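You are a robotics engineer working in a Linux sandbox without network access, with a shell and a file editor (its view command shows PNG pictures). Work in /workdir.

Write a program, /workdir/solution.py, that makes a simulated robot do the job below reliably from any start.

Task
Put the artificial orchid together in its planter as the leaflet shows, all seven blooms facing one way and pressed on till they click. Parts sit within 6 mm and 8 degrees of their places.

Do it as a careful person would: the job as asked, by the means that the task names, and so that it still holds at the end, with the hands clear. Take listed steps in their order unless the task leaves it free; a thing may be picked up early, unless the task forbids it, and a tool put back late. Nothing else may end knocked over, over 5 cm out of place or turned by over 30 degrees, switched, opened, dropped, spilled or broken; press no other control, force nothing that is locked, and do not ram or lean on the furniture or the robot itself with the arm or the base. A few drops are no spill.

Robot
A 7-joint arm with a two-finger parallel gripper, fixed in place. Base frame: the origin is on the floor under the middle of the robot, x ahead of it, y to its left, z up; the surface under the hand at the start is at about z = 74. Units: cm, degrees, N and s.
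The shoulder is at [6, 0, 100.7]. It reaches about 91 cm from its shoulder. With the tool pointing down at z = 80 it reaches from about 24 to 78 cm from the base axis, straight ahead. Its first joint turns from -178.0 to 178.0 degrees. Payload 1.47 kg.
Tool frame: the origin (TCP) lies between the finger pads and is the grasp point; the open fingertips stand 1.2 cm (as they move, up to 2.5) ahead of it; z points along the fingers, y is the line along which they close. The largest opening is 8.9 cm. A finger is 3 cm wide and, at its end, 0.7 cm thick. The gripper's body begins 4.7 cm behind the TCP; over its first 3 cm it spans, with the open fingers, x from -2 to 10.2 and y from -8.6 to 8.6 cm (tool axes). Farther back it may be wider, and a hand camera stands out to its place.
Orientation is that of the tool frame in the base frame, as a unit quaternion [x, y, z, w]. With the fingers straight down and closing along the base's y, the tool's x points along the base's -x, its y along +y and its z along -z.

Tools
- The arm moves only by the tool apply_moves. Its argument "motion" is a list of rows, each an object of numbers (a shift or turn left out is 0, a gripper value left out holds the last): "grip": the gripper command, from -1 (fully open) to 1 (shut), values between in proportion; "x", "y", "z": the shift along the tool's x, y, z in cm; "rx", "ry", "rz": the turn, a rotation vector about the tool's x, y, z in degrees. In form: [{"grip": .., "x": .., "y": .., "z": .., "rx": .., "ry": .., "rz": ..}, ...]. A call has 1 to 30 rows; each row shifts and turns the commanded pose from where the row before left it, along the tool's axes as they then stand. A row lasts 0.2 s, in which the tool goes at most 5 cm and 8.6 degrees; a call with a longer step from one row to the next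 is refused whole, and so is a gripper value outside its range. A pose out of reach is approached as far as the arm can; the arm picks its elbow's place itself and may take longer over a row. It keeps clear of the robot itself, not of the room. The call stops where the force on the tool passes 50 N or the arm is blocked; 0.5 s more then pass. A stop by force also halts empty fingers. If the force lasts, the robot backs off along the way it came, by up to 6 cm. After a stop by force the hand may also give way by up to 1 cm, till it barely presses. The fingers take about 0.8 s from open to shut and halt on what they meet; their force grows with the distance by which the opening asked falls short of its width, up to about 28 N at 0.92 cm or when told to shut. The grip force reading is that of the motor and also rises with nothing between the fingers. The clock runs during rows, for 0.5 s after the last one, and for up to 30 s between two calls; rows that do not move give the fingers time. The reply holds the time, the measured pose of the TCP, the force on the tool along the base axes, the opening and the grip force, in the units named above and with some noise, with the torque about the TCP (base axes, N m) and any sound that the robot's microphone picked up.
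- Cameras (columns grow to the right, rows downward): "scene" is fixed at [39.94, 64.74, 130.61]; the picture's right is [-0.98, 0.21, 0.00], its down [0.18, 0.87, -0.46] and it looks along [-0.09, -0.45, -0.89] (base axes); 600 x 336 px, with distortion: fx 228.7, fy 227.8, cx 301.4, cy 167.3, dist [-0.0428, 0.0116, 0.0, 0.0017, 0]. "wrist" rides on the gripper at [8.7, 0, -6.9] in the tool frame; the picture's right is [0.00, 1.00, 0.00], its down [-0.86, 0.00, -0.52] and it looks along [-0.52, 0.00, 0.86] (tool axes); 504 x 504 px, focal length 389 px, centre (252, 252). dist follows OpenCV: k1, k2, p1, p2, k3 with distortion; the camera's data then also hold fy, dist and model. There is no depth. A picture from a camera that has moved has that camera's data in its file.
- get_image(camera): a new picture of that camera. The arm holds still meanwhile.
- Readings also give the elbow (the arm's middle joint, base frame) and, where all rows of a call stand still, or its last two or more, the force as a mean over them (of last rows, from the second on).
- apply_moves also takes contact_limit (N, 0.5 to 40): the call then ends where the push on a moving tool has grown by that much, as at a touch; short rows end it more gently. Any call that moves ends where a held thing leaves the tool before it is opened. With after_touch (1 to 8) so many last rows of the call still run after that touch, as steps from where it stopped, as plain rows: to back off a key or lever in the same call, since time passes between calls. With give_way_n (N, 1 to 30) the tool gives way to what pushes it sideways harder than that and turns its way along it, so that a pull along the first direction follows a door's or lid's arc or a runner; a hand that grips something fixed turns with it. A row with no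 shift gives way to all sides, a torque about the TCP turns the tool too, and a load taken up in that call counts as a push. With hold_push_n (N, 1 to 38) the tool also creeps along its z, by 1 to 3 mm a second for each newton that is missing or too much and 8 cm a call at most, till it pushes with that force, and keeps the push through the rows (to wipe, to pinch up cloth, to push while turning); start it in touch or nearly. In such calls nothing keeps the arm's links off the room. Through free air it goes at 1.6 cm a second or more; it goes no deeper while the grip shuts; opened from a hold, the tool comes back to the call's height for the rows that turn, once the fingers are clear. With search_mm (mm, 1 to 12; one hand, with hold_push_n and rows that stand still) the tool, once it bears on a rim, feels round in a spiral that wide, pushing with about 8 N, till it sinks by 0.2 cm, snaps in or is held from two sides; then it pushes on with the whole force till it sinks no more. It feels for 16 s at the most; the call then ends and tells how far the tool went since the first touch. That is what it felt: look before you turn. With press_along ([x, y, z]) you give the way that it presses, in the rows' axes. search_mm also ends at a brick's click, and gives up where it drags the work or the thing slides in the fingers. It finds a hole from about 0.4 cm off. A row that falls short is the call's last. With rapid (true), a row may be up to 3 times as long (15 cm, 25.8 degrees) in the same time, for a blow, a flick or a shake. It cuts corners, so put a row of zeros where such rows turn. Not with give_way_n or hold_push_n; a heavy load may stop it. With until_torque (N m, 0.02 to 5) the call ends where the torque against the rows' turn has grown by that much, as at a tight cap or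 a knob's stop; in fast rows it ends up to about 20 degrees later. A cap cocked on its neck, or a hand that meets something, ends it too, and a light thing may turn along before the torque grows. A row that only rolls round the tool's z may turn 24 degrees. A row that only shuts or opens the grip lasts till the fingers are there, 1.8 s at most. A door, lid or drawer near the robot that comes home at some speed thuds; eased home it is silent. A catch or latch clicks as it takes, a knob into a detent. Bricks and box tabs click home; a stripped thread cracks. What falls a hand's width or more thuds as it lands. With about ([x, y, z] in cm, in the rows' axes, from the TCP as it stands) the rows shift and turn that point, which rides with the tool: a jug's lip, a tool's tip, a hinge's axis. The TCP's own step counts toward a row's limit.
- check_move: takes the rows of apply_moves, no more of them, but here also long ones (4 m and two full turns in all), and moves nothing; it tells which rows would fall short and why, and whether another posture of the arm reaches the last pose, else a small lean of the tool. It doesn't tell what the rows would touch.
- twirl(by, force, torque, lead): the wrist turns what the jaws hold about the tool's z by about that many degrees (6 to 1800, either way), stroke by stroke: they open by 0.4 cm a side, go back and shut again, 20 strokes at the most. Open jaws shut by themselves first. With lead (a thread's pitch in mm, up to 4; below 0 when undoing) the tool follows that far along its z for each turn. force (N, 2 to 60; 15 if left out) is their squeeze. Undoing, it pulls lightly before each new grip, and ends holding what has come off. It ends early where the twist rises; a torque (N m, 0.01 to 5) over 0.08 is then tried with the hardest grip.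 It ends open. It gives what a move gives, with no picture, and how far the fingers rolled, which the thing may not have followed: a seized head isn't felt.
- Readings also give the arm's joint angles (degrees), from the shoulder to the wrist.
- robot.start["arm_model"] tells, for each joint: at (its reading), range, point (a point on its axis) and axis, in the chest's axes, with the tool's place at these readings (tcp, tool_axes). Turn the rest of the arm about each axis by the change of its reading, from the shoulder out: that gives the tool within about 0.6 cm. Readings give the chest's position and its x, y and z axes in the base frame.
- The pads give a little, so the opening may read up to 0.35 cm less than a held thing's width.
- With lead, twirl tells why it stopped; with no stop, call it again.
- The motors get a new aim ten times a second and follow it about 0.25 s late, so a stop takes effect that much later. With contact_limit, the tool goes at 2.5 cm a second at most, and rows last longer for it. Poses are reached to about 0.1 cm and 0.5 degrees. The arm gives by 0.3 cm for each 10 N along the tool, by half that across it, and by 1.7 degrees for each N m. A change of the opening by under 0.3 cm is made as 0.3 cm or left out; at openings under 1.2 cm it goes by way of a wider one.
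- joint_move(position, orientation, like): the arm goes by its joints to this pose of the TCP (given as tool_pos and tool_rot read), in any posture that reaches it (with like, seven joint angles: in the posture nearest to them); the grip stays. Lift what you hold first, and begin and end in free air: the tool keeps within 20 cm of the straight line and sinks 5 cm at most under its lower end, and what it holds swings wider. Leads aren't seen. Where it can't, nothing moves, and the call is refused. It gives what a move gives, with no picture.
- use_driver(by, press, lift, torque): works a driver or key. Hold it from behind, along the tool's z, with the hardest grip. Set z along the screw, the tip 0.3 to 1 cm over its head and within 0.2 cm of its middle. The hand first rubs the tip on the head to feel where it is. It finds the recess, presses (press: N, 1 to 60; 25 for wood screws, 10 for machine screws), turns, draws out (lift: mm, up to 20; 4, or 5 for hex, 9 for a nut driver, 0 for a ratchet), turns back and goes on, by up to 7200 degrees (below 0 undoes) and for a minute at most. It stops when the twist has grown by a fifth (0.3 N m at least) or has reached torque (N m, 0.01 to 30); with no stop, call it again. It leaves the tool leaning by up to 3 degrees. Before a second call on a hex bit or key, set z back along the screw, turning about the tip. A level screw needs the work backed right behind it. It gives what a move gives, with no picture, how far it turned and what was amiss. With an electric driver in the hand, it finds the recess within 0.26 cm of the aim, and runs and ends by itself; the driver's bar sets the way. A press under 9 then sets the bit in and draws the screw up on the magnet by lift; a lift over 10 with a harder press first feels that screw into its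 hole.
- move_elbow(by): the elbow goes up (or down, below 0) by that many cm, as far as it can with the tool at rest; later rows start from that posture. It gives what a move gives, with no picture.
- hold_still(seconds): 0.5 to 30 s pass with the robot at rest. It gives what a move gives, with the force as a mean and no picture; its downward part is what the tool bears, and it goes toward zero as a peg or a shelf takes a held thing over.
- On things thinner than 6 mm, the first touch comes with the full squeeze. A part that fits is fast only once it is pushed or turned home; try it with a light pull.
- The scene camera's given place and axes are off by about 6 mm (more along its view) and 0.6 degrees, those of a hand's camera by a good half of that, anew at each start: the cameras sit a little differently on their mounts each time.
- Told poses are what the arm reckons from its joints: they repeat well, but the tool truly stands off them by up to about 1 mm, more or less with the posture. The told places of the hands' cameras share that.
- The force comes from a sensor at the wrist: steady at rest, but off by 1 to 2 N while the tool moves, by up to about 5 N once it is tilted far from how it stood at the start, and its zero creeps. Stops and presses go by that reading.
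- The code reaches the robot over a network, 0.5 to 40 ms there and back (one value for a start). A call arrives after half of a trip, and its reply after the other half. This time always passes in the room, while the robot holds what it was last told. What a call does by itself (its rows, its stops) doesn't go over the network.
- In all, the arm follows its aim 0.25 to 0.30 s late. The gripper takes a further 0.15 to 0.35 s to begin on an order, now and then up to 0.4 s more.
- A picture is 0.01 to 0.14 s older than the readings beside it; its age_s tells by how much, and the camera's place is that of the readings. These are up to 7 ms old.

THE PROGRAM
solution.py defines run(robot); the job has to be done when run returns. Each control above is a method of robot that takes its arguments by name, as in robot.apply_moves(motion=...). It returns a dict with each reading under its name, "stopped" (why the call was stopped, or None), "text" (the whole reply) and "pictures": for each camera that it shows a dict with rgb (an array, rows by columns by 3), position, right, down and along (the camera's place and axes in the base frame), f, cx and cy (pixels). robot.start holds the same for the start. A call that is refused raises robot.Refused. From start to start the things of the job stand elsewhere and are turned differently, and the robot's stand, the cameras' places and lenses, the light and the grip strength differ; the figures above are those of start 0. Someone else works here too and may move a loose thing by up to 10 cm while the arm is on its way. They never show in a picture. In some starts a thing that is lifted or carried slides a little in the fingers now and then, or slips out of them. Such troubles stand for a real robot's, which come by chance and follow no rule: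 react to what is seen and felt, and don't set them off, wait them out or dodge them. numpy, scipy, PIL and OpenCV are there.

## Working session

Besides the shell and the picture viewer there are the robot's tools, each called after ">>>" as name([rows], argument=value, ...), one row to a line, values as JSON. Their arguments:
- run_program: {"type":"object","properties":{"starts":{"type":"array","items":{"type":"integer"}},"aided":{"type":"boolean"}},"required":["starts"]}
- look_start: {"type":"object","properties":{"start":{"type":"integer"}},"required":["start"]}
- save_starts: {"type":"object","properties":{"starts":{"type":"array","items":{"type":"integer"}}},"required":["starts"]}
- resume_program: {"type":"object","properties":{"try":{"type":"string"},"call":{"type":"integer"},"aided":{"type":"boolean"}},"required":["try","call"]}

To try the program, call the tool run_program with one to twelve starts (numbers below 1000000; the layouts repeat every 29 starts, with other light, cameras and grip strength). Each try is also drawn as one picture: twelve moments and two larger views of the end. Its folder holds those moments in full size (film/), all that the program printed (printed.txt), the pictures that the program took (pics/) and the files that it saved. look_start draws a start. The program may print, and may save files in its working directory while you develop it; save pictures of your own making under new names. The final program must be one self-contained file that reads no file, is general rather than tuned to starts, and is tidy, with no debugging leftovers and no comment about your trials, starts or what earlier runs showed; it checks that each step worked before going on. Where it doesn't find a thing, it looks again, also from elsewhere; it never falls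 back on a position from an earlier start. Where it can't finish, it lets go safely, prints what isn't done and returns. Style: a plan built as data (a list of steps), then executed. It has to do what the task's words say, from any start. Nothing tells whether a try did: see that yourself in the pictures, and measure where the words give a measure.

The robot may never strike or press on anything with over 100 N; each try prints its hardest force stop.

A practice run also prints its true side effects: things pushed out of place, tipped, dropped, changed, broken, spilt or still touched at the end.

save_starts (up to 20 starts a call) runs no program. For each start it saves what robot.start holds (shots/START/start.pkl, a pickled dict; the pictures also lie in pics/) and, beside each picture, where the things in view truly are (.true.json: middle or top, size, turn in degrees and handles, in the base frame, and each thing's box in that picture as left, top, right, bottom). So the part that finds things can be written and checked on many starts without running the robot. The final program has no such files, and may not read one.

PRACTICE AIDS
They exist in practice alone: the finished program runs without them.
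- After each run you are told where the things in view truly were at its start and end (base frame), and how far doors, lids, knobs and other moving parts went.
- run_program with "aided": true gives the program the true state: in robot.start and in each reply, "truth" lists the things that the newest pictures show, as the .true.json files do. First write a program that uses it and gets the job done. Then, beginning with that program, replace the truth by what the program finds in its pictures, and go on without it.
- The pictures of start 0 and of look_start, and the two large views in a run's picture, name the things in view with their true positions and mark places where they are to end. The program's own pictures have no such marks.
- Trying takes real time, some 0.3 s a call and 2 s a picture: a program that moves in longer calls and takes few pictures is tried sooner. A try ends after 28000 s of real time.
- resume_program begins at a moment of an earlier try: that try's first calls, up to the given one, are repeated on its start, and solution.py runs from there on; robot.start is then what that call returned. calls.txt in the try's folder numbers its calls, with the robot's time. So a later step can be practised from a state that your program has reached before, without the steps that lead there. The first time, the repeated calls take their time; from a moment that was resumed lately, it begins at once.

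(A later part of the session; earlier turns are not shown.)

```bash
cd /workdir && cat prog/e_vision.py
```

```text
# ---------------------------------------------------------------- pictures
MOUNT = frame((-0.517, 0, 0.856), (-0.856, 0, -0.517), (8.68, 0, -6.93))


class Camera:
    """The hand camera's place on the tool and its colour balance, both found anew in each run."""

    def __init__(self):
        self.mount, self.gain = MOUNT, np.ones(3, np.float32)

    def balance(self, views):
        """Makes the table top, the darkest of the common colours, a grey of 70."""
        pixels = np.concatenate([cv2.blur(v.raw, (7, 7))[::6, ::6][~v.fingers[::6, ::6]] for v in views])
        logs = np.log(pixels + 1)
        tone = np.c_[logs[:, 1] / 3, logs[:, [0, 2]] - logs[:, 1:2]]
        tried = tone[::80]
        crowd = cKDTree(tone).query_ball_point(tried, 0.06, return_length=True)
        dark = tried[:, 0] < tried[crowd > 0.35 * crowd.max(), 0].min() + 0.1
        table = length(tone - tried[(crowd * dark).argmax()]) < 0.1
        self.gain = (70 / np.median(pixels[table], 0)).astype(np.float32)


def ramp(value, low, high):
    return np.clip((value - low) / (high - low), 0, 1)


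def sample(image, pixels):
    """The image's values at any array of pixels; zero outside."""
    flat = pixels.reshape(-1, 2).astype(np.float32)
    rows = np.concatenate([flat, np.zeros((256 - len(flat) % 256, 2), np.float32)]).reshape(-1, 256, 2)
    values = cv2.remap(image, rows, None, cv2.INTER_LINEAR).reshape((-1,) + image.shape[2:])
    return values[:len(flat)].reshape(pixels.shape[:-1] + image.shape[2:])


class View:
    """A picture of the hand camera, with the tool's pose and the hand's opening as they were."""

    def __init__(self, camera, picture, tool_place, width):
        self.camera, self.raw, self.load = camera, picture['rgb'].astype(np.float32), []
        self.focal, self.centre = picture['f'], np.array([picture['cx'], picture['cy']]) - 0.5
        self.size = np.array(self.raw.shape[1::-1])
        self.tool = pose((frame(picture['along'], picture['down'], 0) @ inverse(MOUNT))[:3, :3], tool_place)
        self.hand = Thing('hand', self.tool, finger_boxes(width))

    @property
    def T(self):
        return self.tool @ self.camera.mount

    def project(self, points):
        T = self.T
        local = (points - T[:3, 3]) @ T[:3, :3]
        return self.focal * local[..., :2] / np.maximum(local[..., 2:], 0.5) + self.centre

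    def scale(self, point):
        """Pixels to a cm at that point."""
        return self.focal / max(3, np.dot(point - self.T[:3, 3], self.T[:3, 2]))

    def covers(self, pixels, margin=0):
        return ((pixels > margin) & (pixels < self.size - 1 - margin)).all(-1)

    def shows(self, thing):
        pixels = self.project(apply(thing.T, thing.shape.hull))
        ahead = (apply(thing.T, thing.shape.hull) - self.T[:3, 3]) @ self.T[:3, 2] > 1
        return ahead.any() and (pixels[ahead].max(0) > 0).all() and (pixels[ahead].min(0) < self.size).all()

    def silhouette(self, T, pieces, zoom=1):
        mask = np.zeros(self.size[::-1] * zoom, np.uint8)
        corners = (self.project(apply(T, np.concatenate(pieces))) + 0.5) * zoom - 0.5
        corners = np.round(np.clip(corners, -9000, 9000) * 16).astype(np.int32)
        for piece in np.split(corners, np.cumsum([len(piece) for piece in pieces[:-1]], dtype=int)):
            cv2.fillConvexPoly(mask, cv2.convexHull(piece), 1, cv2.LINE_8, 4)
        return mask

    def shadow(self, things, grow=0):
        """The pixels that the things cover."""
        mask = np.zeros(self.size[::-1], np.uint8)
        for thing in things:
            if self.shows(thing):
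                mask |= self.silhouette(thing.T, thing.shape.pieces)
        return cv2.dilate(mask, np.ones((2 * grow + 1,) * 2, np.uint8)) > 0

    def depths(self, things):
        """For each pixel, about how far the nearest of the things is."""
        depths = np.full(self.size[::-1], 999, np.float32)
        pieces = [apply(thing.T, piece) for thing in things if self.shows(thing) for piece in thing.shape.pieces]
        away = [length(piece.mean(0) - self.T[:3, 3]) for piece in pieces]
        for i in np.argsort(away)[::-1]:
            corners = np.clip(self.project(pieces[i]), -9000, 9000).round().astype(np.int32)
            cv2.fillConvexPoly(depths, cv2.convexHull(corners), float(away[i]))
        return cv2.erode(depths, np.ones((7, 7), np.uint8))

    def fingers(self):
        """The pixels that the hand and its load cover."""
        return self.shadow([self.hand] + self.load, 6)

    def image(self):
        return self.raw * self.camera.gain

    def colours(self):
        """How surely each pixel has each of the colours that matter."""
        r, g, b = cv2.split(cv2.GaussianBlur(self.image, (0, 0), 0.7))
        total = r + g + b + 30
        plain = 1 - ramp((np.maximum(np.maximum(r, g), b) - np.minimum(np.minimum(r, g), b)) / total, 0.06, 0.09)
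        return {'green': ramp(np.minimum(2 * g - r - b, 3 * (g - r)) / total, 0.04, 0.10),
                'pink': ramp((np.minimum(r, b) - g) / total, 0.01, 0.05),
                'wood': ramp((r - b) / total, 0.06, 0.09) * ramp(r - g, 0, 8) * ramp(g - b, 0, 8),
                'black': 1 - ramp(r + g + b, 18, 32),
                'white': ramp(g, 115, 145) * plain,
                'table': ramp(g, 35, 45) * (1 - ramp(g, 95, 110)) * plain}


# ---------------------------------------------------------------- fitting shapes to edges
def outline(view, T, pieces):
    """Points on the outline of the pieces, in their own frame, with their outward directions in the picture."""
    corners = np.concatenate(pieces)
    pixels = view.project(apply(T, corners)).astype(np.float32)
    starts = np.cumsum([0] + [len(piece) for piece in pieces])
    rings = [a + cv2.convexHull(pixels[a:b], returnPoints=False)[:, 0] for a, b in zip(starts, starts[1:])]
    i, j = np.concatenate(rings), np.concatenate([np.roll(ring, -1) for ring in rings])
    shown = view.covers(pixels[i], -150) & view.covers(pixels[j], -150)
    i, j = i[shown], j[shown]
    sides = pixels[j] - pixels[i]
    run = np.r_[0, np.cumsum(length(sides))]
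    at = np.arange(1, run[-1], max(2.0, 0.15 * view.scale(apply(T, corners.mean(0)))))
    k = np.searchsorted(run, at) - 1
    part = ((at - run[k]) / (run[k + 1] - run[k]))[:, None]
    normals = unit(sides[k, ::-1] * (1, -1))
    beyond = (pixels[i[k]] + part * sides[k])[:, None] + normals[:, None] * np.array([[1.1], [2.5]])
    free = sample(view.silhouette(T, pieces, 2), np.round(2 * beyond + 0.5)).max(1) == 0
    return (corners[i[k]] * (1 - part) + corners[j[k]] * part)[free], normals[free]


def nearest_edges(view, pixels, normals, reach, colour, scale):
    """The offset along each normal to the likeliest edge, and how clear that is. With no colour, light must end."""
    steps = np.arange(-round(reach) - 3, round(reach) + 3.1, 0.5)
    probes = pixels[:, None] + normals[:, None] * steps[:, None]
    slope = 2 * ndimage.gaussian_filter1d(sample(view.image, probes), 1.4, axis=1, order=1, mode='nearest')
    slope = length(slope) if colour else np.maximum(0, -slope[..., 0])
    inner = slope[:, 6:-6]
    clear = (inner >= slope[:, 5:-7]) & (inner >= slope[:, 7:-5])
    clear = clear * inner / (inner + 6) * (1 - 0.3 * np.abs(steps[6:-6]) / reach)
    if colour:
        sure = np.maximum(sample(view.colours[colour], probes), 0.8 * sample(view.colours['black'], probes))
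        past_sheen = sample(view.colours[colour], pixels[:, None] - normals[:, None] * scale * np.array([[0.4], [0.9]]))
        inside = np.maximum(np.maximum(sure[:, 2:-10], sure[:, 4:-8]), 0.55 * past_sheen.max(1, keepdims=True))
        clear *= inside * (1 - 0.45 * np.minimum(sure[:, 10:-2], sure[:, 11:-1]))
    rows, best = np.arange(len(pixels)), clear.argmax(1)
    before, peak, after = (slope[rows, best + k] for k in (5, 6, 7))
    between_steps = np.clip((before - after) / (2 * (before - 2 * peak + after) - 1e-6), -1, 1)
    return steps[best + 6] + 0.5 * between_steps, clear[rows, best]


class Sight:
    """What one view shows of one thing, given the other things that may hide it or blend with it."""

    def __init__(self, view, thing, others):
        self.view, self.thing, others = view, thing, others + view.load
        self.screens = [view.hand] + [t for t in others if isinstance(t.shape, Block) and t.kind != 'room']
        self.depths = view.depths([t for t in others if isinstance(t.shape, Part)])

    def visible(self, points, margin):
        eye, pixels = self.view.T[:3, 3], self.view.project(points)
        ok = self.view.covers(pixels, margin) & ((points - eye) @ self.view.T[:3, 2] > 3)
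        ok &= sample(self.depths, pixels.round()) > length(points - eye) + 0.7
        for screen in self.screens:
            ok &= ~screen.shape.crosses(screen.local(eye), screen.local(points))
        return ok

    def expected(self, T):
        """For each colour, the points of the thing at pose T that should show as edges, and their normals."""
        view, shape = self.view, self.thing.shape
        if isinstance(shape, Block):
            marks = self.thing.marks
            marks = marks[~shape.crosses(apply(inverse(T), view.T[:3, 3]), marks[:, 0])]
            at, along, dark = np.moveaxis(view.project(apply(T, marks)), 1, 0)
            normals = unit((along - at)[:, ::-1] * (1, -1))
            yield None, marks[:, 0], normals * np.sign(dots(normals, dark - at))[:, None]
            return
        depth = {colour: length(apply(T, spots.mean(0)) - view.T[:3, 3]) for colour, spots in shape.spots.items()}
        nearer = []
        for colour in sorted(depth, key=depth.get):
            points, normals = outline(view, T, shape.coloured[colour])
            if nearer and len(points):
                free = sample(view.silhouette(T, nearer), view.project(apply(T, points))) == 0
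                points, normals = points[free], normals[free]
            yield colour, points, normals
            nearer = nearer + shape.coloured[colour]

    def match(self, T, reach):
        """Finds edges within reach (cm) of the expected ones. Tells how many were expected."""
        self.scale = self.view.scale(apply(T, self.thing.shape.middle))
        reach = np.clip(reach * self.scale, 2, 30)
        found, count = [np.zeros((0, 7))], 0
        for colour, points, normals in self.expected(T):
            if not len(points):
                continue
            pixels = self.view.project(apply(T, points))
            ok = self.visible(apply(T, points), 5)
            if ok.any():
                off, clear = nearest_edges(self.view, pixels[ok], normals[ok], reach, colour, self.scale)
                found.append(np.c_[points[ok], normals[ok], pixels[ok] + off[:, None] * normals[ok]][clear > 0.25])
                count += ok.sum()
        self.points, self.normals, self.edges = np.split(np.concatenate(found), [3, 5], axis=1)
        self.reach = reach
        return count

    def misses(self, T):
        return dots(self.view.project(apply(T, self.points)) - self.edges, self.normals)

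    def equations(self, T, pivot, margin=0):
        """Weighted misses, and their slopes: for a nudge about the pivot, the margin and a nudge of the camera."""
        C, world = self.view.T, apply(T, self.points)
        local = (world - C[:3, 3]) @ C[:3, :3]
        pull = np.c_[self.normals, -dots(self.normals, local[:, :2]) / local[:, 2]] * self.view.focal / local[:, 2:]
        push, lever = pull @ C[:3, :3].T @ pivot[:3, :3], (world - pivot[:3, 3]) @ pivot[:3, :3]
        miss = self.misses(T) + margin
        weight = 0.5 / np.sqrt(1 + (miss / max(0.6, self.reach / 4)) ** 2)
        slopes = np.c_[push, np.radians(np.cross(lever, push)), np.ones(len(miss)), -pull, -np.radians(np.cross(local, pull))]
        return miss * weight, slopes * weight[:, None]


FREE = (3, 3, 3, 30, 30, 30)
LEVEL = (0.5, 0.5, 0.08, 0.25, 0.25, 2)
LYING = (1, 1, 0.2, 5, 5, 10)
SEATED = (0.2, 0.2, 0.1, 2, 2, 4)


def fit(thing, views, others, spread=FREE, reaches=(1.0, 0.6, 0.3, 0.15, 0.1), pivot=None, prior=None):
    """The pose near thing.T that suits the edges best, the share of edges that agree, and their number.

    spread tells how far the thing may shift and turn from the prior pose, along and about the pivot's axes.
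    """
    pivot = shift(thing.middle) if pivot is None else pivot
    others = [other for other in others if other is not thing]
    sights = [Sight(view, thing, others) for view in views if view.shows(thing)]
    held = inverse(pivot) @ (thing.T if prior is None else prior)
    T, v, count = thing.T, np.r_[offset(pivot, thing.T @ inverse(held)), 0], 0
    stiff = 1 / np.r_[spread, 0.4] ** 2  # the seventh unknown is a margin, in pixels, by which all edges stand out
    for reach in reaches if sights else ():
        count = sum(sight.match(T, reach) for sight in sights)
        trust = min(1, 80 / (count + 1))
        for _ in range(4):
            miss, slopes = map(np.concatenate, zip(*(sight.equations(T, pivot @ shift(v[:3]), v[6]) for sight in sights)))
            J = slopes[:, :7]
            v = v - np.linalg.solve(trust * J.T @ J + np.diag(stiff), trust * J.T @ miss + stiff * v)
            T = pivot @ nudge(v) @ held
    agree = sum((np.abs(sight.misses(T)) < max(1.2, 0.08 * sight.scale)).sum() for sight in sights)
    return rigid(T), agree / max(count, 1), count


def calibrate(camera, things, views, others):
    """Finds the camera's mount together with the poses of some level blocks."""
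    sights = [[Sight(view, thing, [t for t in others if t is not thing]) for view in views if view.shows(thing)]
              for thing in things]
    stiff = 1 / np.r_[np.tile((3, 3, 0.005, 0.02, 0.02, 30), len(things)), 0.5, 0.5, 0.5, 0.5, 0.5, 0.5] ** 2
    starts = [thing.nominal for thing in things]
    v = np.concatenate([offset(T, thing.T) for T, thing in zip(starts, things)] + [offset(MOUNT, camera.mount)])
    for reach in (1.0, 0.6, 0.3, 0.2, 0.1, 0.1):
        for thing, group in zip(things, sights):
            for sight in group:
                sight.match(thing.T, min(reach, 0.25) if thing.kind == 'moss' else reach)
        for _ in range(3):
            A, b = np.diag(stiff), stiff * v
            for k, (thing, group) in enumerate(zip(things, sights)):
                miss, J = map(np.concatenate, zip(*(sight.equations(thing.T, thing.T) for sight in group)))
                J, columns = np.delete(J, 6, 1), np.r_[6 * k:6 * k + 6, -6:0]
                A[np.ix_(columns, columns)] += J.T @ J
                b[columns] += J.T @ miss
            v = v - np.linalg.solve(A, b)
            camera.mount = MOUNT @ nudge(v[-6:])
            for k, thing in enumerate(things):
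                thing.T = starts[k] @ nudge(v[6 * k:6 * k + 6])


# ---------------------------------------------------------------- finding things
class Chart:
    """The table seen from above, put together from views, in cells of half a cm."""
    CELL = 0.5
    XS, YS = np.arange(-30, 115, CELL), np.arange(-100, 115, CELL)

    def __init__(self, views):
        self.views = views

    def layer(self, colour, z):
        """The mean of that colour in the plane at height z, and how many views see each cell."""
        points = np.stack(np.broadcast_arrays(self.XS, self.YS[:, None], z), -1)
        total, seen = np.zeros((2,) + points.shape[:2], np.float32)
        for view in self.views:
            pixels, free = view.project(points), (~view.fingers).astype(np.float32)
            total += sample(view.colours[colour] * free, pixels)
            seen += sample(free, pixels)
        return total / np.maximum(seen, 0.01), seen

    def peaks(self, colour, z, boxes, yaws, count):
        """The level poses at which the colour best suits a pattern of boxes (x from, x to, half y, weight)."""
        layer, seen = self.layer(colour, z)
        layer = np.where(seen > 0.5, layer, 0.3).astype(np.float32)
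        radius = max(math.hypot(max(-box[0], box[1]), box[2]) for box in boxes)
        x, y = np.meshgrid(*[np.arange(-int(radius / self.CELL), int(radius / self.CELL) + 1) * self.CELL] * 2)
        best, best_yaw = np.full(layer.shape, -9.0), np.zeros(layer.shape)
        for yaw in yaws:
            u, v = x * cos(yaw) + y * sin(yaw), y * cos(yaw) - x * sin(yaw)
            pattern, taken = np.zeros(x.shape, np.float32), np.zeros(x.shape, bool)
            for low, high, half, weight in boxes:
                box = (u >= low) & (u <= high) & (np.abs(v) <= half) & ~taken
                pattern[box], taken = weight / box.sum(), taken | box
            score = cv2.filter2D(layer, -1, pattern)
            best_yaw[score > best] = yaw
            best = np.maximum(best, score)
        rows, columns = np.nonzero((best == ndimage.maximum_filter(best, 7)) & (best > 0.25))
        order = np.argsort(-best[rows, columns])[:count]
        return [(best[i, j], upright(self.XS[j], self.YS[i], z, best_yaw[i, j]))
                for i, j in zip(rows[order], columns[order])]


def patch(half_x, half_y):
    """The pattern of a rectangle of one colour with none of it round about."""
    return [(-half_x + 1.2, half_x - 1.2, half_y - 1.2, 0.3), (-half_x, half_x, half_y, 0.7),
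            (-half_x - 1.5, half_x + 1.5, half_y + 1.5, -1)]


PATTERNS = {
    'planter': ('white', [(-8.6, 8.6, 2.9, 0), (-10, 10, 4.4, 1), (-12, 12, 6.4, -1)]),
    'leaflet': ('white', [(0, 3, 21, 1), (0, 3, 24, -0.5), (-3, 0, 24, -0.7)]),
    'moss': ('green', patch(8.5, 2.8)),
    'leaf rack': ('wood', patch(13.5, 4.5)),
    'bloom rack': ('wood', patch(13, 5.4)),
    'spike rack': ('wood', patch(12, 4.5)),
}


def find_block(kind, views, others):
    """The likeliest block of that kind as it stands on the table, with a score, or None."""
    colour, boxes = PATTERNS[kind]
    yaws = range(0, 360, 4) if kind == 'leaflet' else range(0, 180, 4)
    tries = {'moss': [shift(x, y, 0) for x, y in grid([0, -0.6, 0.6], [0, -0.6, 0.6])],
             'leaf rack': [np.eye(4), turn(Z, 180)]}.get(kind, [np.eye(4)])
    reaches = (0.4, 0.3, 0.15) if kind == 'moss' else (2, 1, 0.5, 0.3)
    best = None
    for match, T in Chart(views).peaks(colour, TABLE + HEIGHTS[kind], boxes, yaws, 4):
        if any(other.distance(T[None, :3, 3] - Z)[0] < 0 for other in others if other.kind in PATTERNS):
            continue
        for change in tries:
            thing = Thing(kind, T @ change)
            thing.T, agree, count = fit(thing, views, others, (3, 3, 0.3, 0.5, 0.5, 30), reaches, shift(thing.place))
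            thing.score = agree * count / (count + 15) + match
            if count > 40 and thing.score > (best.score if best else 0.85):
                best = thing
            if agree > 0.9:
                break
    return best


def find_racked(rack, views, others, flips):
    """The parts that stand in a rack. The rack is turned by whichever of the flips suits them best."""
    ways = []
    for flip in flips:
        parts = []
        for kind, local in RACKS[rack.kind]:
            part = Thing(kind, rack.T @ turn(Z, flip) @ local @ turn(Y, 2))
            if all(length(part.place - other.place) > 1.5 for other in others if other.base is rack):
                part.T, agree, count = fit(part, views, others, SEATED, (0.6, 0.3, 0.2), part.T)
                part.score, part.seat = agree * count / (count + 15), Seat(rack, local)
                parts.append(part)
        parts = [part for part in parts if part.score > {'leaf rack': 0.7, 'spike rack': 0.5}.get(rack.kind, 0.15)]
        ways.append((flip, parts))
    flip, parts = max(ways, key=lambda way: sum(part.score ** 2 for part in way[1]))
    rack.T = rack.T @ turn(Z, flip)
    return parts


class Field:
    """For the cells round a spot: how far they lie, as the views see them, from pixels of a colour."""
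    CELL = 0.4

    def __init__(self, views, colour, low, high, others):
        self.low = low
        axes = [np.arange(a, b, self.CELL) for a, b in zip(low, high)]
        points = np.stack(np.meshgrid(*axes, indexing='ij'), -1).astype(np.float32)
        flat = points.reshape(-1, 3)
        blocks = [t for t in others if isinstance(t.shape, Block) and t.distance(flat[::97]).min() < 12]
        total, seen = np.full(len(flat), 0.1), np.full(len(flat), 0.25)
        for view in views:
            pixels = view.project(flat)
            if not view.covers(pixels[::97]).any():
                continue
            blind = view.fingers | view.shadow([t for t in others if t.kind == 'moss' or isinstance(t.shape, Part)], 2)
            gap = cv2.distanceTransform(((view.colours[colour] < 0.5) | blind).astype(np.uint8), cv2.DIST_L2, 3)
            gap, free = sample(np.dstack([gap, ~blind]).astype(np.float32), pixels).T
            gap = np.sqrt(np.minimum(gap / view.scale((low + high) / 2), 2))
            for block in blocks:
                if block.kind != 'room':
                    behind = np.flatnonzero(sample(view.shadow([block]).astype(np.uint8), pixels) * free * gap)
                    free[behind[block.shape.crosses(block.local(view.T[:3, 3]), block.local(flat[behind]))]] = 0
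            total, seen = total + gap * free, seen + free
        self.cost = np.pad((total / seen).reshape(points.shape[:3]), 1, constant_values=1.5)

    def at(self, points):
        cells = np.clip(((points - self.low) / self.CELL + 1.5).astype(int), 0, np.array(self.cost.shape) - 1)
        return self.cost[cells[..., 0], cells[..., 1], cells[..., 2]]


def likely_poses(shape, fields, spot, up):
    """Two poses of a part near the spot, with about that side up, at which its points have the right colours."""
    random = np.random.default_rng(0)
    corners = spread_out(shape.hull, 12) - shape.middle

    def cost(R, middles):
        hover = np.abs(middles[:, 2] + (R[:, 2] @ corners.T).min(1) - TABLE)
        return 0.01 * hover + 0.5 * np.maximum(0, 0.55 - R[:, 2] @ up) + sum(
            fields[colour].at((spots - shape.middle) @ R.transpose(0, 2, 1) + middles[:, None]).mean(1)
            for colour, spots in shape.spots.items())
    R = Rotation.random(36000, random).as_matrix()
    R = R[R[:, 2] @ up > 0.55]
    middles = spot + random.uniform(-1, 1, (len(R), 3)) * (6, 6, 0)
    middles[:, 2] = TABLE - (R[:, 2] @ corners.T).min(1) + random.exponential(1, len(R))
    costs = cost(R, middles)
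    for keep, size in zip(np.geomspace(400, 40, 30).astype(int), np.geomspace(1.2, 0.12, 30)):
        best = np.argsort(costs)[:keep]
        R, middles, costs = R[best], middles[best], costs[best]
        for _ in range(4):
            tried_R = Rotation.from_rotvec(random.normal(0, 0.2 * size, (keep, 3))).as_matrix() @ R
            tried_middles = middles + random.normal(0, 0.7 * size, (keep, 3))
            tried = cost(tried_R, tried_middles)
            better = tried < costs
            R[better], middles[better], costs[better] = tried_R[better], tried_middles[better], tried[better]
    poses = [pose(R[i], middles[i] - R[i] @ shape.middle) for i in np.argsort(costs)]
    return poses[:1] + [T for T in poses if apart(T, poses[0])[1] > 25][:1]


def stray_spots(views, colour, others):
    """Places on the table where the views show that colour though no known thing lies there, largest first."""
    points = []
    for view in views:
        known = view.shadow([t for t in others if t.kind == 'moss' or isinstance(t.shape, Part)], 4)
        known |= view.fingers | view.shadow([t for t in others if t.kind == 'leaflet'], 2)
        rows, columns = np.nonzero(((view.colours[colour] > 0.7) & ~known)[::2, ::2])
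        rays = np.c_[(2 * np.c_[columns, rows] - view.centre) / view.focal, np.ones(len(rows))] @ view.T[:3, :3].T
        rays = rays[rays[:, 2] < -0.3]
        points.append(thin_out(view.T[:3, 3] + rays * (TABLE + 2 - view.T[2, 3]) / rays[:, 2:], 0.5))
    points = np.concatenate(points)
    points, spots = points[length(points[:, :2]) < 100], []
    while len(points):
        crowd = cKDTree(points).query_ball_point(points, 6, return_length=True)
        if crowd.max() < 12:
            break
        spots.append(points[length(points - points[crowd.argmax()]) < 6].mean(0))
        points = points[length(points - spots[-1]) > 8]
    return spots


def find_part(kinds, views, others, spot):
    """The part of one of those kinds that lies loose near the spot, or None."""
    size = max(length(SHAPES[kind].hull - SHAPES[kind].middle).max() for kind in kinds)
    low = np.r_[spot[:2] - size - 6, TABLE - 0.3]
    high = np.r_[spot[:2] + size + 6, TABLE + 14]
    fields = {colour: Field(views, colour, low, high, others) for colour in SHAPES[kinds[0]].spots}
    found = [Thing(kind, T) for kind in kinds for up in (X, Y, Z, -X, -Y, -Z)
             for T in likely_poses(SHAPES[kind], fields, spot, up)]
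    found = ranked(found, views, others, (0.8, 0.4))[:4]
    best = ranked(found + look_alikes(found[0]), views, others, (0.8, 0.5, 0.3, 0.2))[0]
    return best if best.score > 0.55 else None


def look_alikes(part):
    """The part turned by half turns about its main axes."""
    middle, axes = shift(part.shape.middle), np.linalg.eigh(np.cov(part.shape.skin.T))[1]
    return [part.at(part.T @ middle @ turn(axis, 180) @ inverse(middle)) for axis in axes.T]


def ranked(guesses, views, others, reaches):
    """The guesses at a loose part, fitted to the views, the best first."""
    for guess in guesses:
        guess.T, agree, count = fit(guess, views, others, reaches=reaches)
        guess.score = agree * count / (count + 15)
    return sorted(guesses, key=lambda guess: -guess.score)
```

```bash
cd /workdir && cat prog/f_control.py prog/g_bench.py
```

```text
# ---------------------------------------------------------------- moving the robot
class Arm:
    """Moves the robot and keeps its last reading."""

    def __init__(self, robot):
        self.robot, self.reading, self.grip, self.clicks = robot, robot.start, -1.0, 0

    @property
    def tool(self):
        return pose(Rotation.from_quat(self.reading['tool_rot']).as_matrix(), self.reading['tool_pos'])

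    @property
    def joints(self):
        return np.array(self.reading['joint angles'], float)

    @property
    def width(self):
        return self.reading['gripper_width']

    @property
    def force(self):
        return np.array(self.reading['force'], float)

    def call(self, control, **arguments):
        """Runs one control and tells why it stopped early, if it did."""
        self.reading = getattr(self.robot, control)(**arguments)
        self.clicks += bool(re.search('^heard.*(snap|click)', self.reading['text'], re.MULTILINE))
        return self.reading['stopped']

    def move(self, *goals, step=4.0, rest=1, **options):
        """Takes the tool through the poses in straight lines."""
        rows, here = [], self.tool
        for goal in goals:
            distance, twist = apart(here, goal)
            for T in between(here, goal, max(1, math.ceil(distance / step), math.ceil(twist / min(8, 8 * step)))):
                rows.append(dict(zip(('x', 'y', 'z', 'rx', 'ry', 'rz'), offset(here, T).tolist()), grip=self.grip))
                here = T
        rows += [{'grip': self.grip}] * rest
        for first in range(0, len(rows), 30):
            if self.call('apply_moves', motion=rows[first:first + 30], **options):
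                break
        return self.reading['stopped']

    def set_hand(self, width):
        self.grip = float(np.clip(1 - 2 * width / OPEN, -1, 1))
        self.call('apply_moves', motion=[{'grip': self.grip}])

    def swing(self, goal):
        """Goes to a posture by the joints, in short stages. Tells whether the arm kept to them."""
        start, done = self.joints, 0
        stage = 1 / math.ceil(np.abs(goal - start).max() / 45 + 1e-6)
        while done < 0.999:
            for share in (1, 1.4, 0.6, 1.8, 0.3):
                ahead = min(1, done + share * stage)
                q = start + ahead * (goal - start)
                T = tool_at(q)
                with contextlib.suppress(self.robot.Refused):
                    self.call('joint_move', position=T[:3, 3].tolist(), like=q.tolist(),
                              orientation=Rotation.from_matrix(T[:3, :3]).as_quat().tolist())
                    break
            else:
                return False
            if self.reading['stopped'] or np.abs(self.joints - q).max() > 15:
                return False
            done = ahead
        return True


# ---------------------------------------------------------------- keeping track of the things
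STOCK = {'long leaf': 2, 'short leaf': 2, 'short spike': 1, 'tall spike': 1, 'bloom': 7}
COLOURS = {'leaf': 'green', 'spike': 'green', 'bloom': 'pink'}
SWEEP = ([(52, azimuth, 130, 55) for azimuth in (-48, -16, 16, 48, 80)]  # the eye's radius, azimuth and height; the
         + [(75, azimuth, 124, 67) for azimuth in (64, 32, 0, -32)])     # radius at which it looks at the table
UNKNOWN = Block((shift(75, 0, 88), (50, 120, 14)), (shift(0, 80, 88), (40, 50, 14)))
IN_HAND = (0.3, 0.1, 0.3, 4, 10, 4)
ASIDE = sorted(grid(*[np.arange(-1.6, 1.7, 0.8)] * 2), key=length)[1:]


def polar(radius, azimuth, z):
    return np.array([radius * cos(azimuth), radius * sin(azimuth), z])


def slipped(part, pivot, most):
    """Copies of a held part as it may lie after a slip between the pads, turned by so many degrees at most."""
    step = min(12, np.degrees(1.1 / length(apply(part.T, part.shape.hull) - pivot[:3, 3]).max()))
    slips = [turn(Y, step * n) for n in range(-int(most / step), int(most / step) + 1)]
    if most:
        slips += [turn(axis, a) for axis in (X, Z) for a in (10, -10, 20, -20)]
        slips += [shift(size * way) for way in (X, Z) for size in (0.8, -0.8, 1.6, -1.6)]
    return [part.at(pivot @ slip @ inverse(pivot) @ part.T) for slip in slips]


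class Bench:
    """What is known of the things on the table, with the looks and moves that keep it true."""

    def __init__(self, robot):
        self.arm, self.camera = Arm(robot), Camera()
        self.things = [Thing('room', np.eye(4))]
        self.carried = None  # the transfer whose part is in the hand
        self.ground = None  # an area that is known to be table
        self.shunned = []  # poses at which a part could not be set down
        self.sweeps, self.calibrated = 0, False

    @property
    def held(self):
        return self.carried and self.carried.part

    def every(self, kind):
        return [thing for thing in self.things if thing.kind == kind]

    def the(self, kind):
        if not self.every(kind):
            raise Trouble(f'the {kind} is not to be seen')
        return self.every(kind)[0]

    def besides(self, *left_out):
        """The things on the table, but for these."""
        return [thing for thing in self.things if thing not in left_out and thing is not self.held]

    def family(self, base):
        """A thing with all that sits on it."""
        return [base] + [thing for child in self.things if child.base is base for thing in self.family(child)]

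    def relocate(self, thing, T):
        change = T @ inverse(thing.T)
        for member in self.family(thing.base if thing.kind == 'moss' and thing.base else thing):
            member.T = rigid(change @ member.T)

    def forget(self, thing):
        self.things = [other for other in self.things if other not in self.family(thing)]

    # ---- moving
    def space(self, things):
        load = self.held and apply(inverse(self.carried.grasp), self.held.shape.skin)
        return Space(things, self.arm.width, load)

    def go(self, tools, ways=(), margin=0.0, extra=()):
        """Takes the tool to whichever of the poses is easiest to get to. Tells whether there was one."""
        space, tools, options = self.space(self.besides() + list(extra)), np.array(tools), []
        for tool in tools[space.tool_room(tools) > margin] if margin else tools:
            options += zip(*space.stances(tool, self.arm.joints, ways, keep=3, step=12.0 if margin else 4.0))
        for gap, (goal, _) in itertools.product((3.5, 1.8), sorted(options, key=lambda option: option[1])[:4]):
            path = space.route(self.arm.joints, goal, gap)
            arrived = path and all(self.arm.swing(posture) for posture in path)
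            self.check_grip()
            if arrived:
                return True
        return False

    def move(self, *tools, **options):
        stopped = self.arm.move(*tools, **options)
        self.check_grip()
        return stopped

    def check_grip(self):
        """Raises Trouble if the part has left the hand."""
        if self.held:
            self.held.T = self.arm.tool @ inverse(self.carried.grasp)
            if self.arm.width < 0.08:
                part, self.carried = self.held, None
                self.forget(part)
                raise Trouble(f'the {part.kind} slipped out of the hand')

    # ---- looking
    def picture(self):
        self.arm.call('hold_still', seconds=0.5)
        self.check_grip()
        picture = self.arm.robot.get_image(camera='wrist')['pictures']['wrist']
        view = View(self.camera, picture, self.arm.reading['tool_pos'], self.arm.width)
        if self.held:
            self.held.T = view.tool @ inverse(self.carried.grasp)
            view.load = [Thing(self.held.kind, self.held.T)]
        return view

    def look(self, point, count=2, distance=22, unlike=()):
        """Close views of a point, from sides that differ from each other and from those of the given views."""
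        if not self.held:
            self.arm.set_hand(OPEN)
        views = []
        screens = [thing for thing in self.things if isinstance(thing.shape, Block) and thing.distance(point[None]) > 1]
        for further, tilt in ((0, 25), (6, 25), (6, 45), (14, 25), (14, 45)):
            while len(views) < count:
                eyes = [point + (distance + further) * polar(sin(tilt), azimuth, cos(tilt)) for azimuth in range(0, 360, 30)]
                tools = [frame(point - eye, -Z, eye) @ turn(X, -6) @ inverse(MOUNT) for eye in eyes
                         if all(angle(eye - point, view.T[:3, 3] - point) > 28 for view in [*unlike, *views])
                         and not any(t.shape.crosses(t.local(eye), t.local(point[None])) for t in screens)]
                if not tools or not self.go(tools, margin=3):
                    break
                views.append(self.picture())
        return views

    def track(self, thing, views, reaches=(0.6, 0.3, 0.15, 0.1), enough=0.5):
        """Corrects a thing's pose by the views. Tells whether they show it there; None if they can't."""
        others = self.besides(thing)
        spread = LEVEL if isinstance(thing.shape, Block) else SEATED if thing.seat else LYING
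        pivot = shift(thing.middle) if spread is LYING else thing.nominal
        T, agree, count = fit(thing, views, others, spread, reaches, pivot, thing.nominal)
        for x, y in ASIDE if spread is LEVEL and count > 15 else ():
            if agree > 0.85:
                break
            moved = thing.nominal @ shift(x, y, 0)
            trial = fit(thing.at(moved), views, others, spread, reaches, moved)
            if trial[1] > max(0.8, agree + 0.12) and trial[2] > 30:
                T, agree, count = trial
        if count < 6:
            return None
        if agree < enough * (0.5 if thing.kind == 'bloom' else 1):
            return False if count > 15 else None
        self.relocate(thing, T)
        return True

    def track_hold(self, view):
        """Finds how the part lies in the fingers now. Tells whether the view shows it."""
        part, others, view.load = self.held, self.besides(), []
        pivot = view.tool @ shift(0, 0, fingertip(self.arm.width) - 1)
        found = [fit(part, [view], others, (1e-3,) * 6, (0.1,), pivot)]
        for T, most, enough in ((part.T, 0, 0.96), (part.T, 35, 0.55), (view.tool @ inverse(self.carried.planned), 120, 0)):
            for guess in slipped(part.at(T), pivot, most):
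                guess.T = fit(guess, [view], others, IN_HAND, (0.8, 0.5, 0.3), pivot)[0]
                found.append(fit(guess, [view], others, IN_HAND, (0.3, 0.15, 0.1), pivot))
            agree, count, moved = np.array([(agree, count, part.away(T)) for T, agree, count in found]).T
            doubt = 0.01 if part.failures else 0.08
            scores = agree * (count / (count.max() + 1)) ** 0.3 - np.interp(moved, (0, 0.8, 4, 20), (0, doubt, doubt, 0.45))
            if max(scores) > enough:
                break
        if max(scores) > 0.35:
            part.T = found[np.argmax(scores)][0]
            self.carried.grasp = rigid(inverse(part.T) @ view.tool)
        view.load = [Thing(part.kind, part.T)]
        return max(scores) > 0.35

    def examine(self, part):
        """Looks closely at a loose part. Unless it clearly lies as thought, other poses are tried too."""
        views, others = self.look(part.middle), self.besides(part)
        best = ranked([part.at(part.T)], views, others, (1.0, 0.6, 0.3, 0.15))[0]
        if best.score < 0.88:
            views += self.look(part.middle, 2, unlike=views)
            guesses = [best, *look_alikes(best), find_part([part.kind], views, others, part.middle)]
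            best = ranked(list(filter(None, guesses)), views, others, (0.6, 0.3, 0.15))[0]
        if best.score < 0.55:
            self.forget(part)
            raise Trouble(f'the {part.kind} is not where it was')
        part.T, part.examined = best.T, True

    # ---- finding everything
    def sweep(self):
        """Views of the whole table; each sweep takes them from slightly other places."""
        unknown = [] if self.calibrated else [Thing('unknown', np.eye(4), UNKNOWN)]
        if not self.held:
            self.arm.set_hand(OPEN)
        if not self.calibrated:
            self.move(raised(self.arm.tool, 117 - self.arm.tool[2, 3]), rest=0)
        aside, views = (0, 10, -10)[self.sweeps % 3], []
        for radius, azimuth, height, aim in SWEEP if self.arm.joints[0] < 16 else SWEEP[4::-1] + SWEEP[:4:-1]:
            eye, target = polar(radius, azimuth + aside, height), polar(aim, azimuth + aside, TABLE)
            tools = [frame(target - eye, X, eye) @ turn(Z, roll) @ inverse(MOUNT) for roll in range(0, 360, 45)]
            if self.go(tools, margin=2, extra=unknown):
                views.append(self.picture())
        self.sweeps += 1
        if len(views) < 3:
            raise Trouble('the arm cannot get a view of the table')
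        return views

    def survey(self):
        """Looks over the whole table, and finds what has moved or is missing."""
        views = self.sweep()
        if not self.calibrated:
            self.start_afresh(views)
        else:
            self.recheck(views)
        self.find_blocks(views)
        self.find_in_racks(views)
        if not self.calibrated:
            self.tune_camera(views)
        self.find_loose(views)
        for spot in self.hiding_places(views):
            if self.missing():
                near = self.look(spot, 2, 26)
                self.find_in_racks(views + near)
                self.find_loose(views + near, spot)
        if self.ground is None:
            self.ground = Delaunay(np.concatenate([apply(t.T, t.shape.hull)[:, :2] for t in self.things[1:] if not t.base]))

    def tune_camera(self, views):
        """Finds the camera's mount more closely, with near views of the moss."""
        planter, moss = self.the('planter'), self.the('moss')
        near = self.look(moss.place)
        self.track(moss, near, enough=0.25)
        calibrate(self.camera, [planter, moss], views + near, self.things)
        if not self.track(moss, near, enough=0.7):
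            raise Trouble('the moss is not where it was')
        self.calibrated = moss.examined = True

    def start_afresh(self, views):
        self.things = self.every('room')
        self.camera.balance(views)
        for kind in ('planter', 'moss'):
            self.things += filter(None, [find_block(kind, views, self.things)])
            self.the(kind)
            calibrate(self.camera, self.things[1:], views, self.things)

    def recheck(self, views):
        """Follows the blocks that have moved, and forgets the parts that are gone."""
        for thing in self.besides(self.the('room')):
            if isinstance(thing.shape, Block) and not thing.base and not self.track(thing, views):
                found = find_block(thing.kind, views, self.besides(*self.family(thing)))
                if found:
                    self.relocate(thing, min(found.T, found.T @ turn(Z, 180), key=lambda T: apart(T, thing.T)[1]))
        for thing in self.besides():
            if thing.kind == 'moss' and thing.base:
                self.track(thing, views)
            if isinstance(thing.shape, Part) and (not thing.base or thing.failures):
                if self.track(thing, views, (0.6, 0.3, 0.2), 0.35 if thing.seat else 0.55) is False:
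                    self.forget(thing)

    def find_blocks(self, views):
        while True:
            found = [find_block(kind, views, self.besides()) for kind in PATTERNS if not self.every(kind)]
            if not any(found):
                return
            self.things.append(max(filter(None, found), key=lambda block: block.score))

    def missing(self):
        return [kind for kind, count in STOCK.items() if len(self.every(kind)) < count]

    def find_in_racks(self, views):
        for rack in self.racks_of(self.missing()):
            flips = (0,) if rack.examined else (0, 180)
            for part in sorted(find_racked(rack, views, self.besides(), flips), key=lambda part: -part.score):
                if part.kind in self.missing():
                    self.things.append(part)
                    rack.examined = True

    def racks_of(self, kinds):
        return [thing for thing in self.things if any(kind in kinds for kind, _ in RACKS.get(thing.kind, ()))]

    def find_loose(self, views, only_near=None):
        for sort, colour in COLOURS.items():
            tried = []
            while len(tried) < 4:
                kinds = [kind for kind in self.missing() if kind.endswith(sort)]
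                spots = [spot for spot in stray_spots(views, colour, self.besides()) if kinds
                         and all(length(spot - other) > 3 for other in tried)
                         and (only_near is None or length(spot - only_near) < 12)]
                if not spots:
                    break
                part = find_part(kinds, views, self.besides(), spots[0])
                if part:
                    self.things.append(part)
                else:
                    tried.append(spots[0])

    def hiding_places(self, views):
        """The places that are worth a closer look for the missing parts."""
        colours = {COLOURS[kind.split()[-1]] for kind in self.missing()}
        return ([spot for colour in sorted(colours) for spot in stray_spots(views, colour, self.besides())[:3]]
                + [rack.place + 3 * Z for rack in self.racks_of(self.missing())])
```

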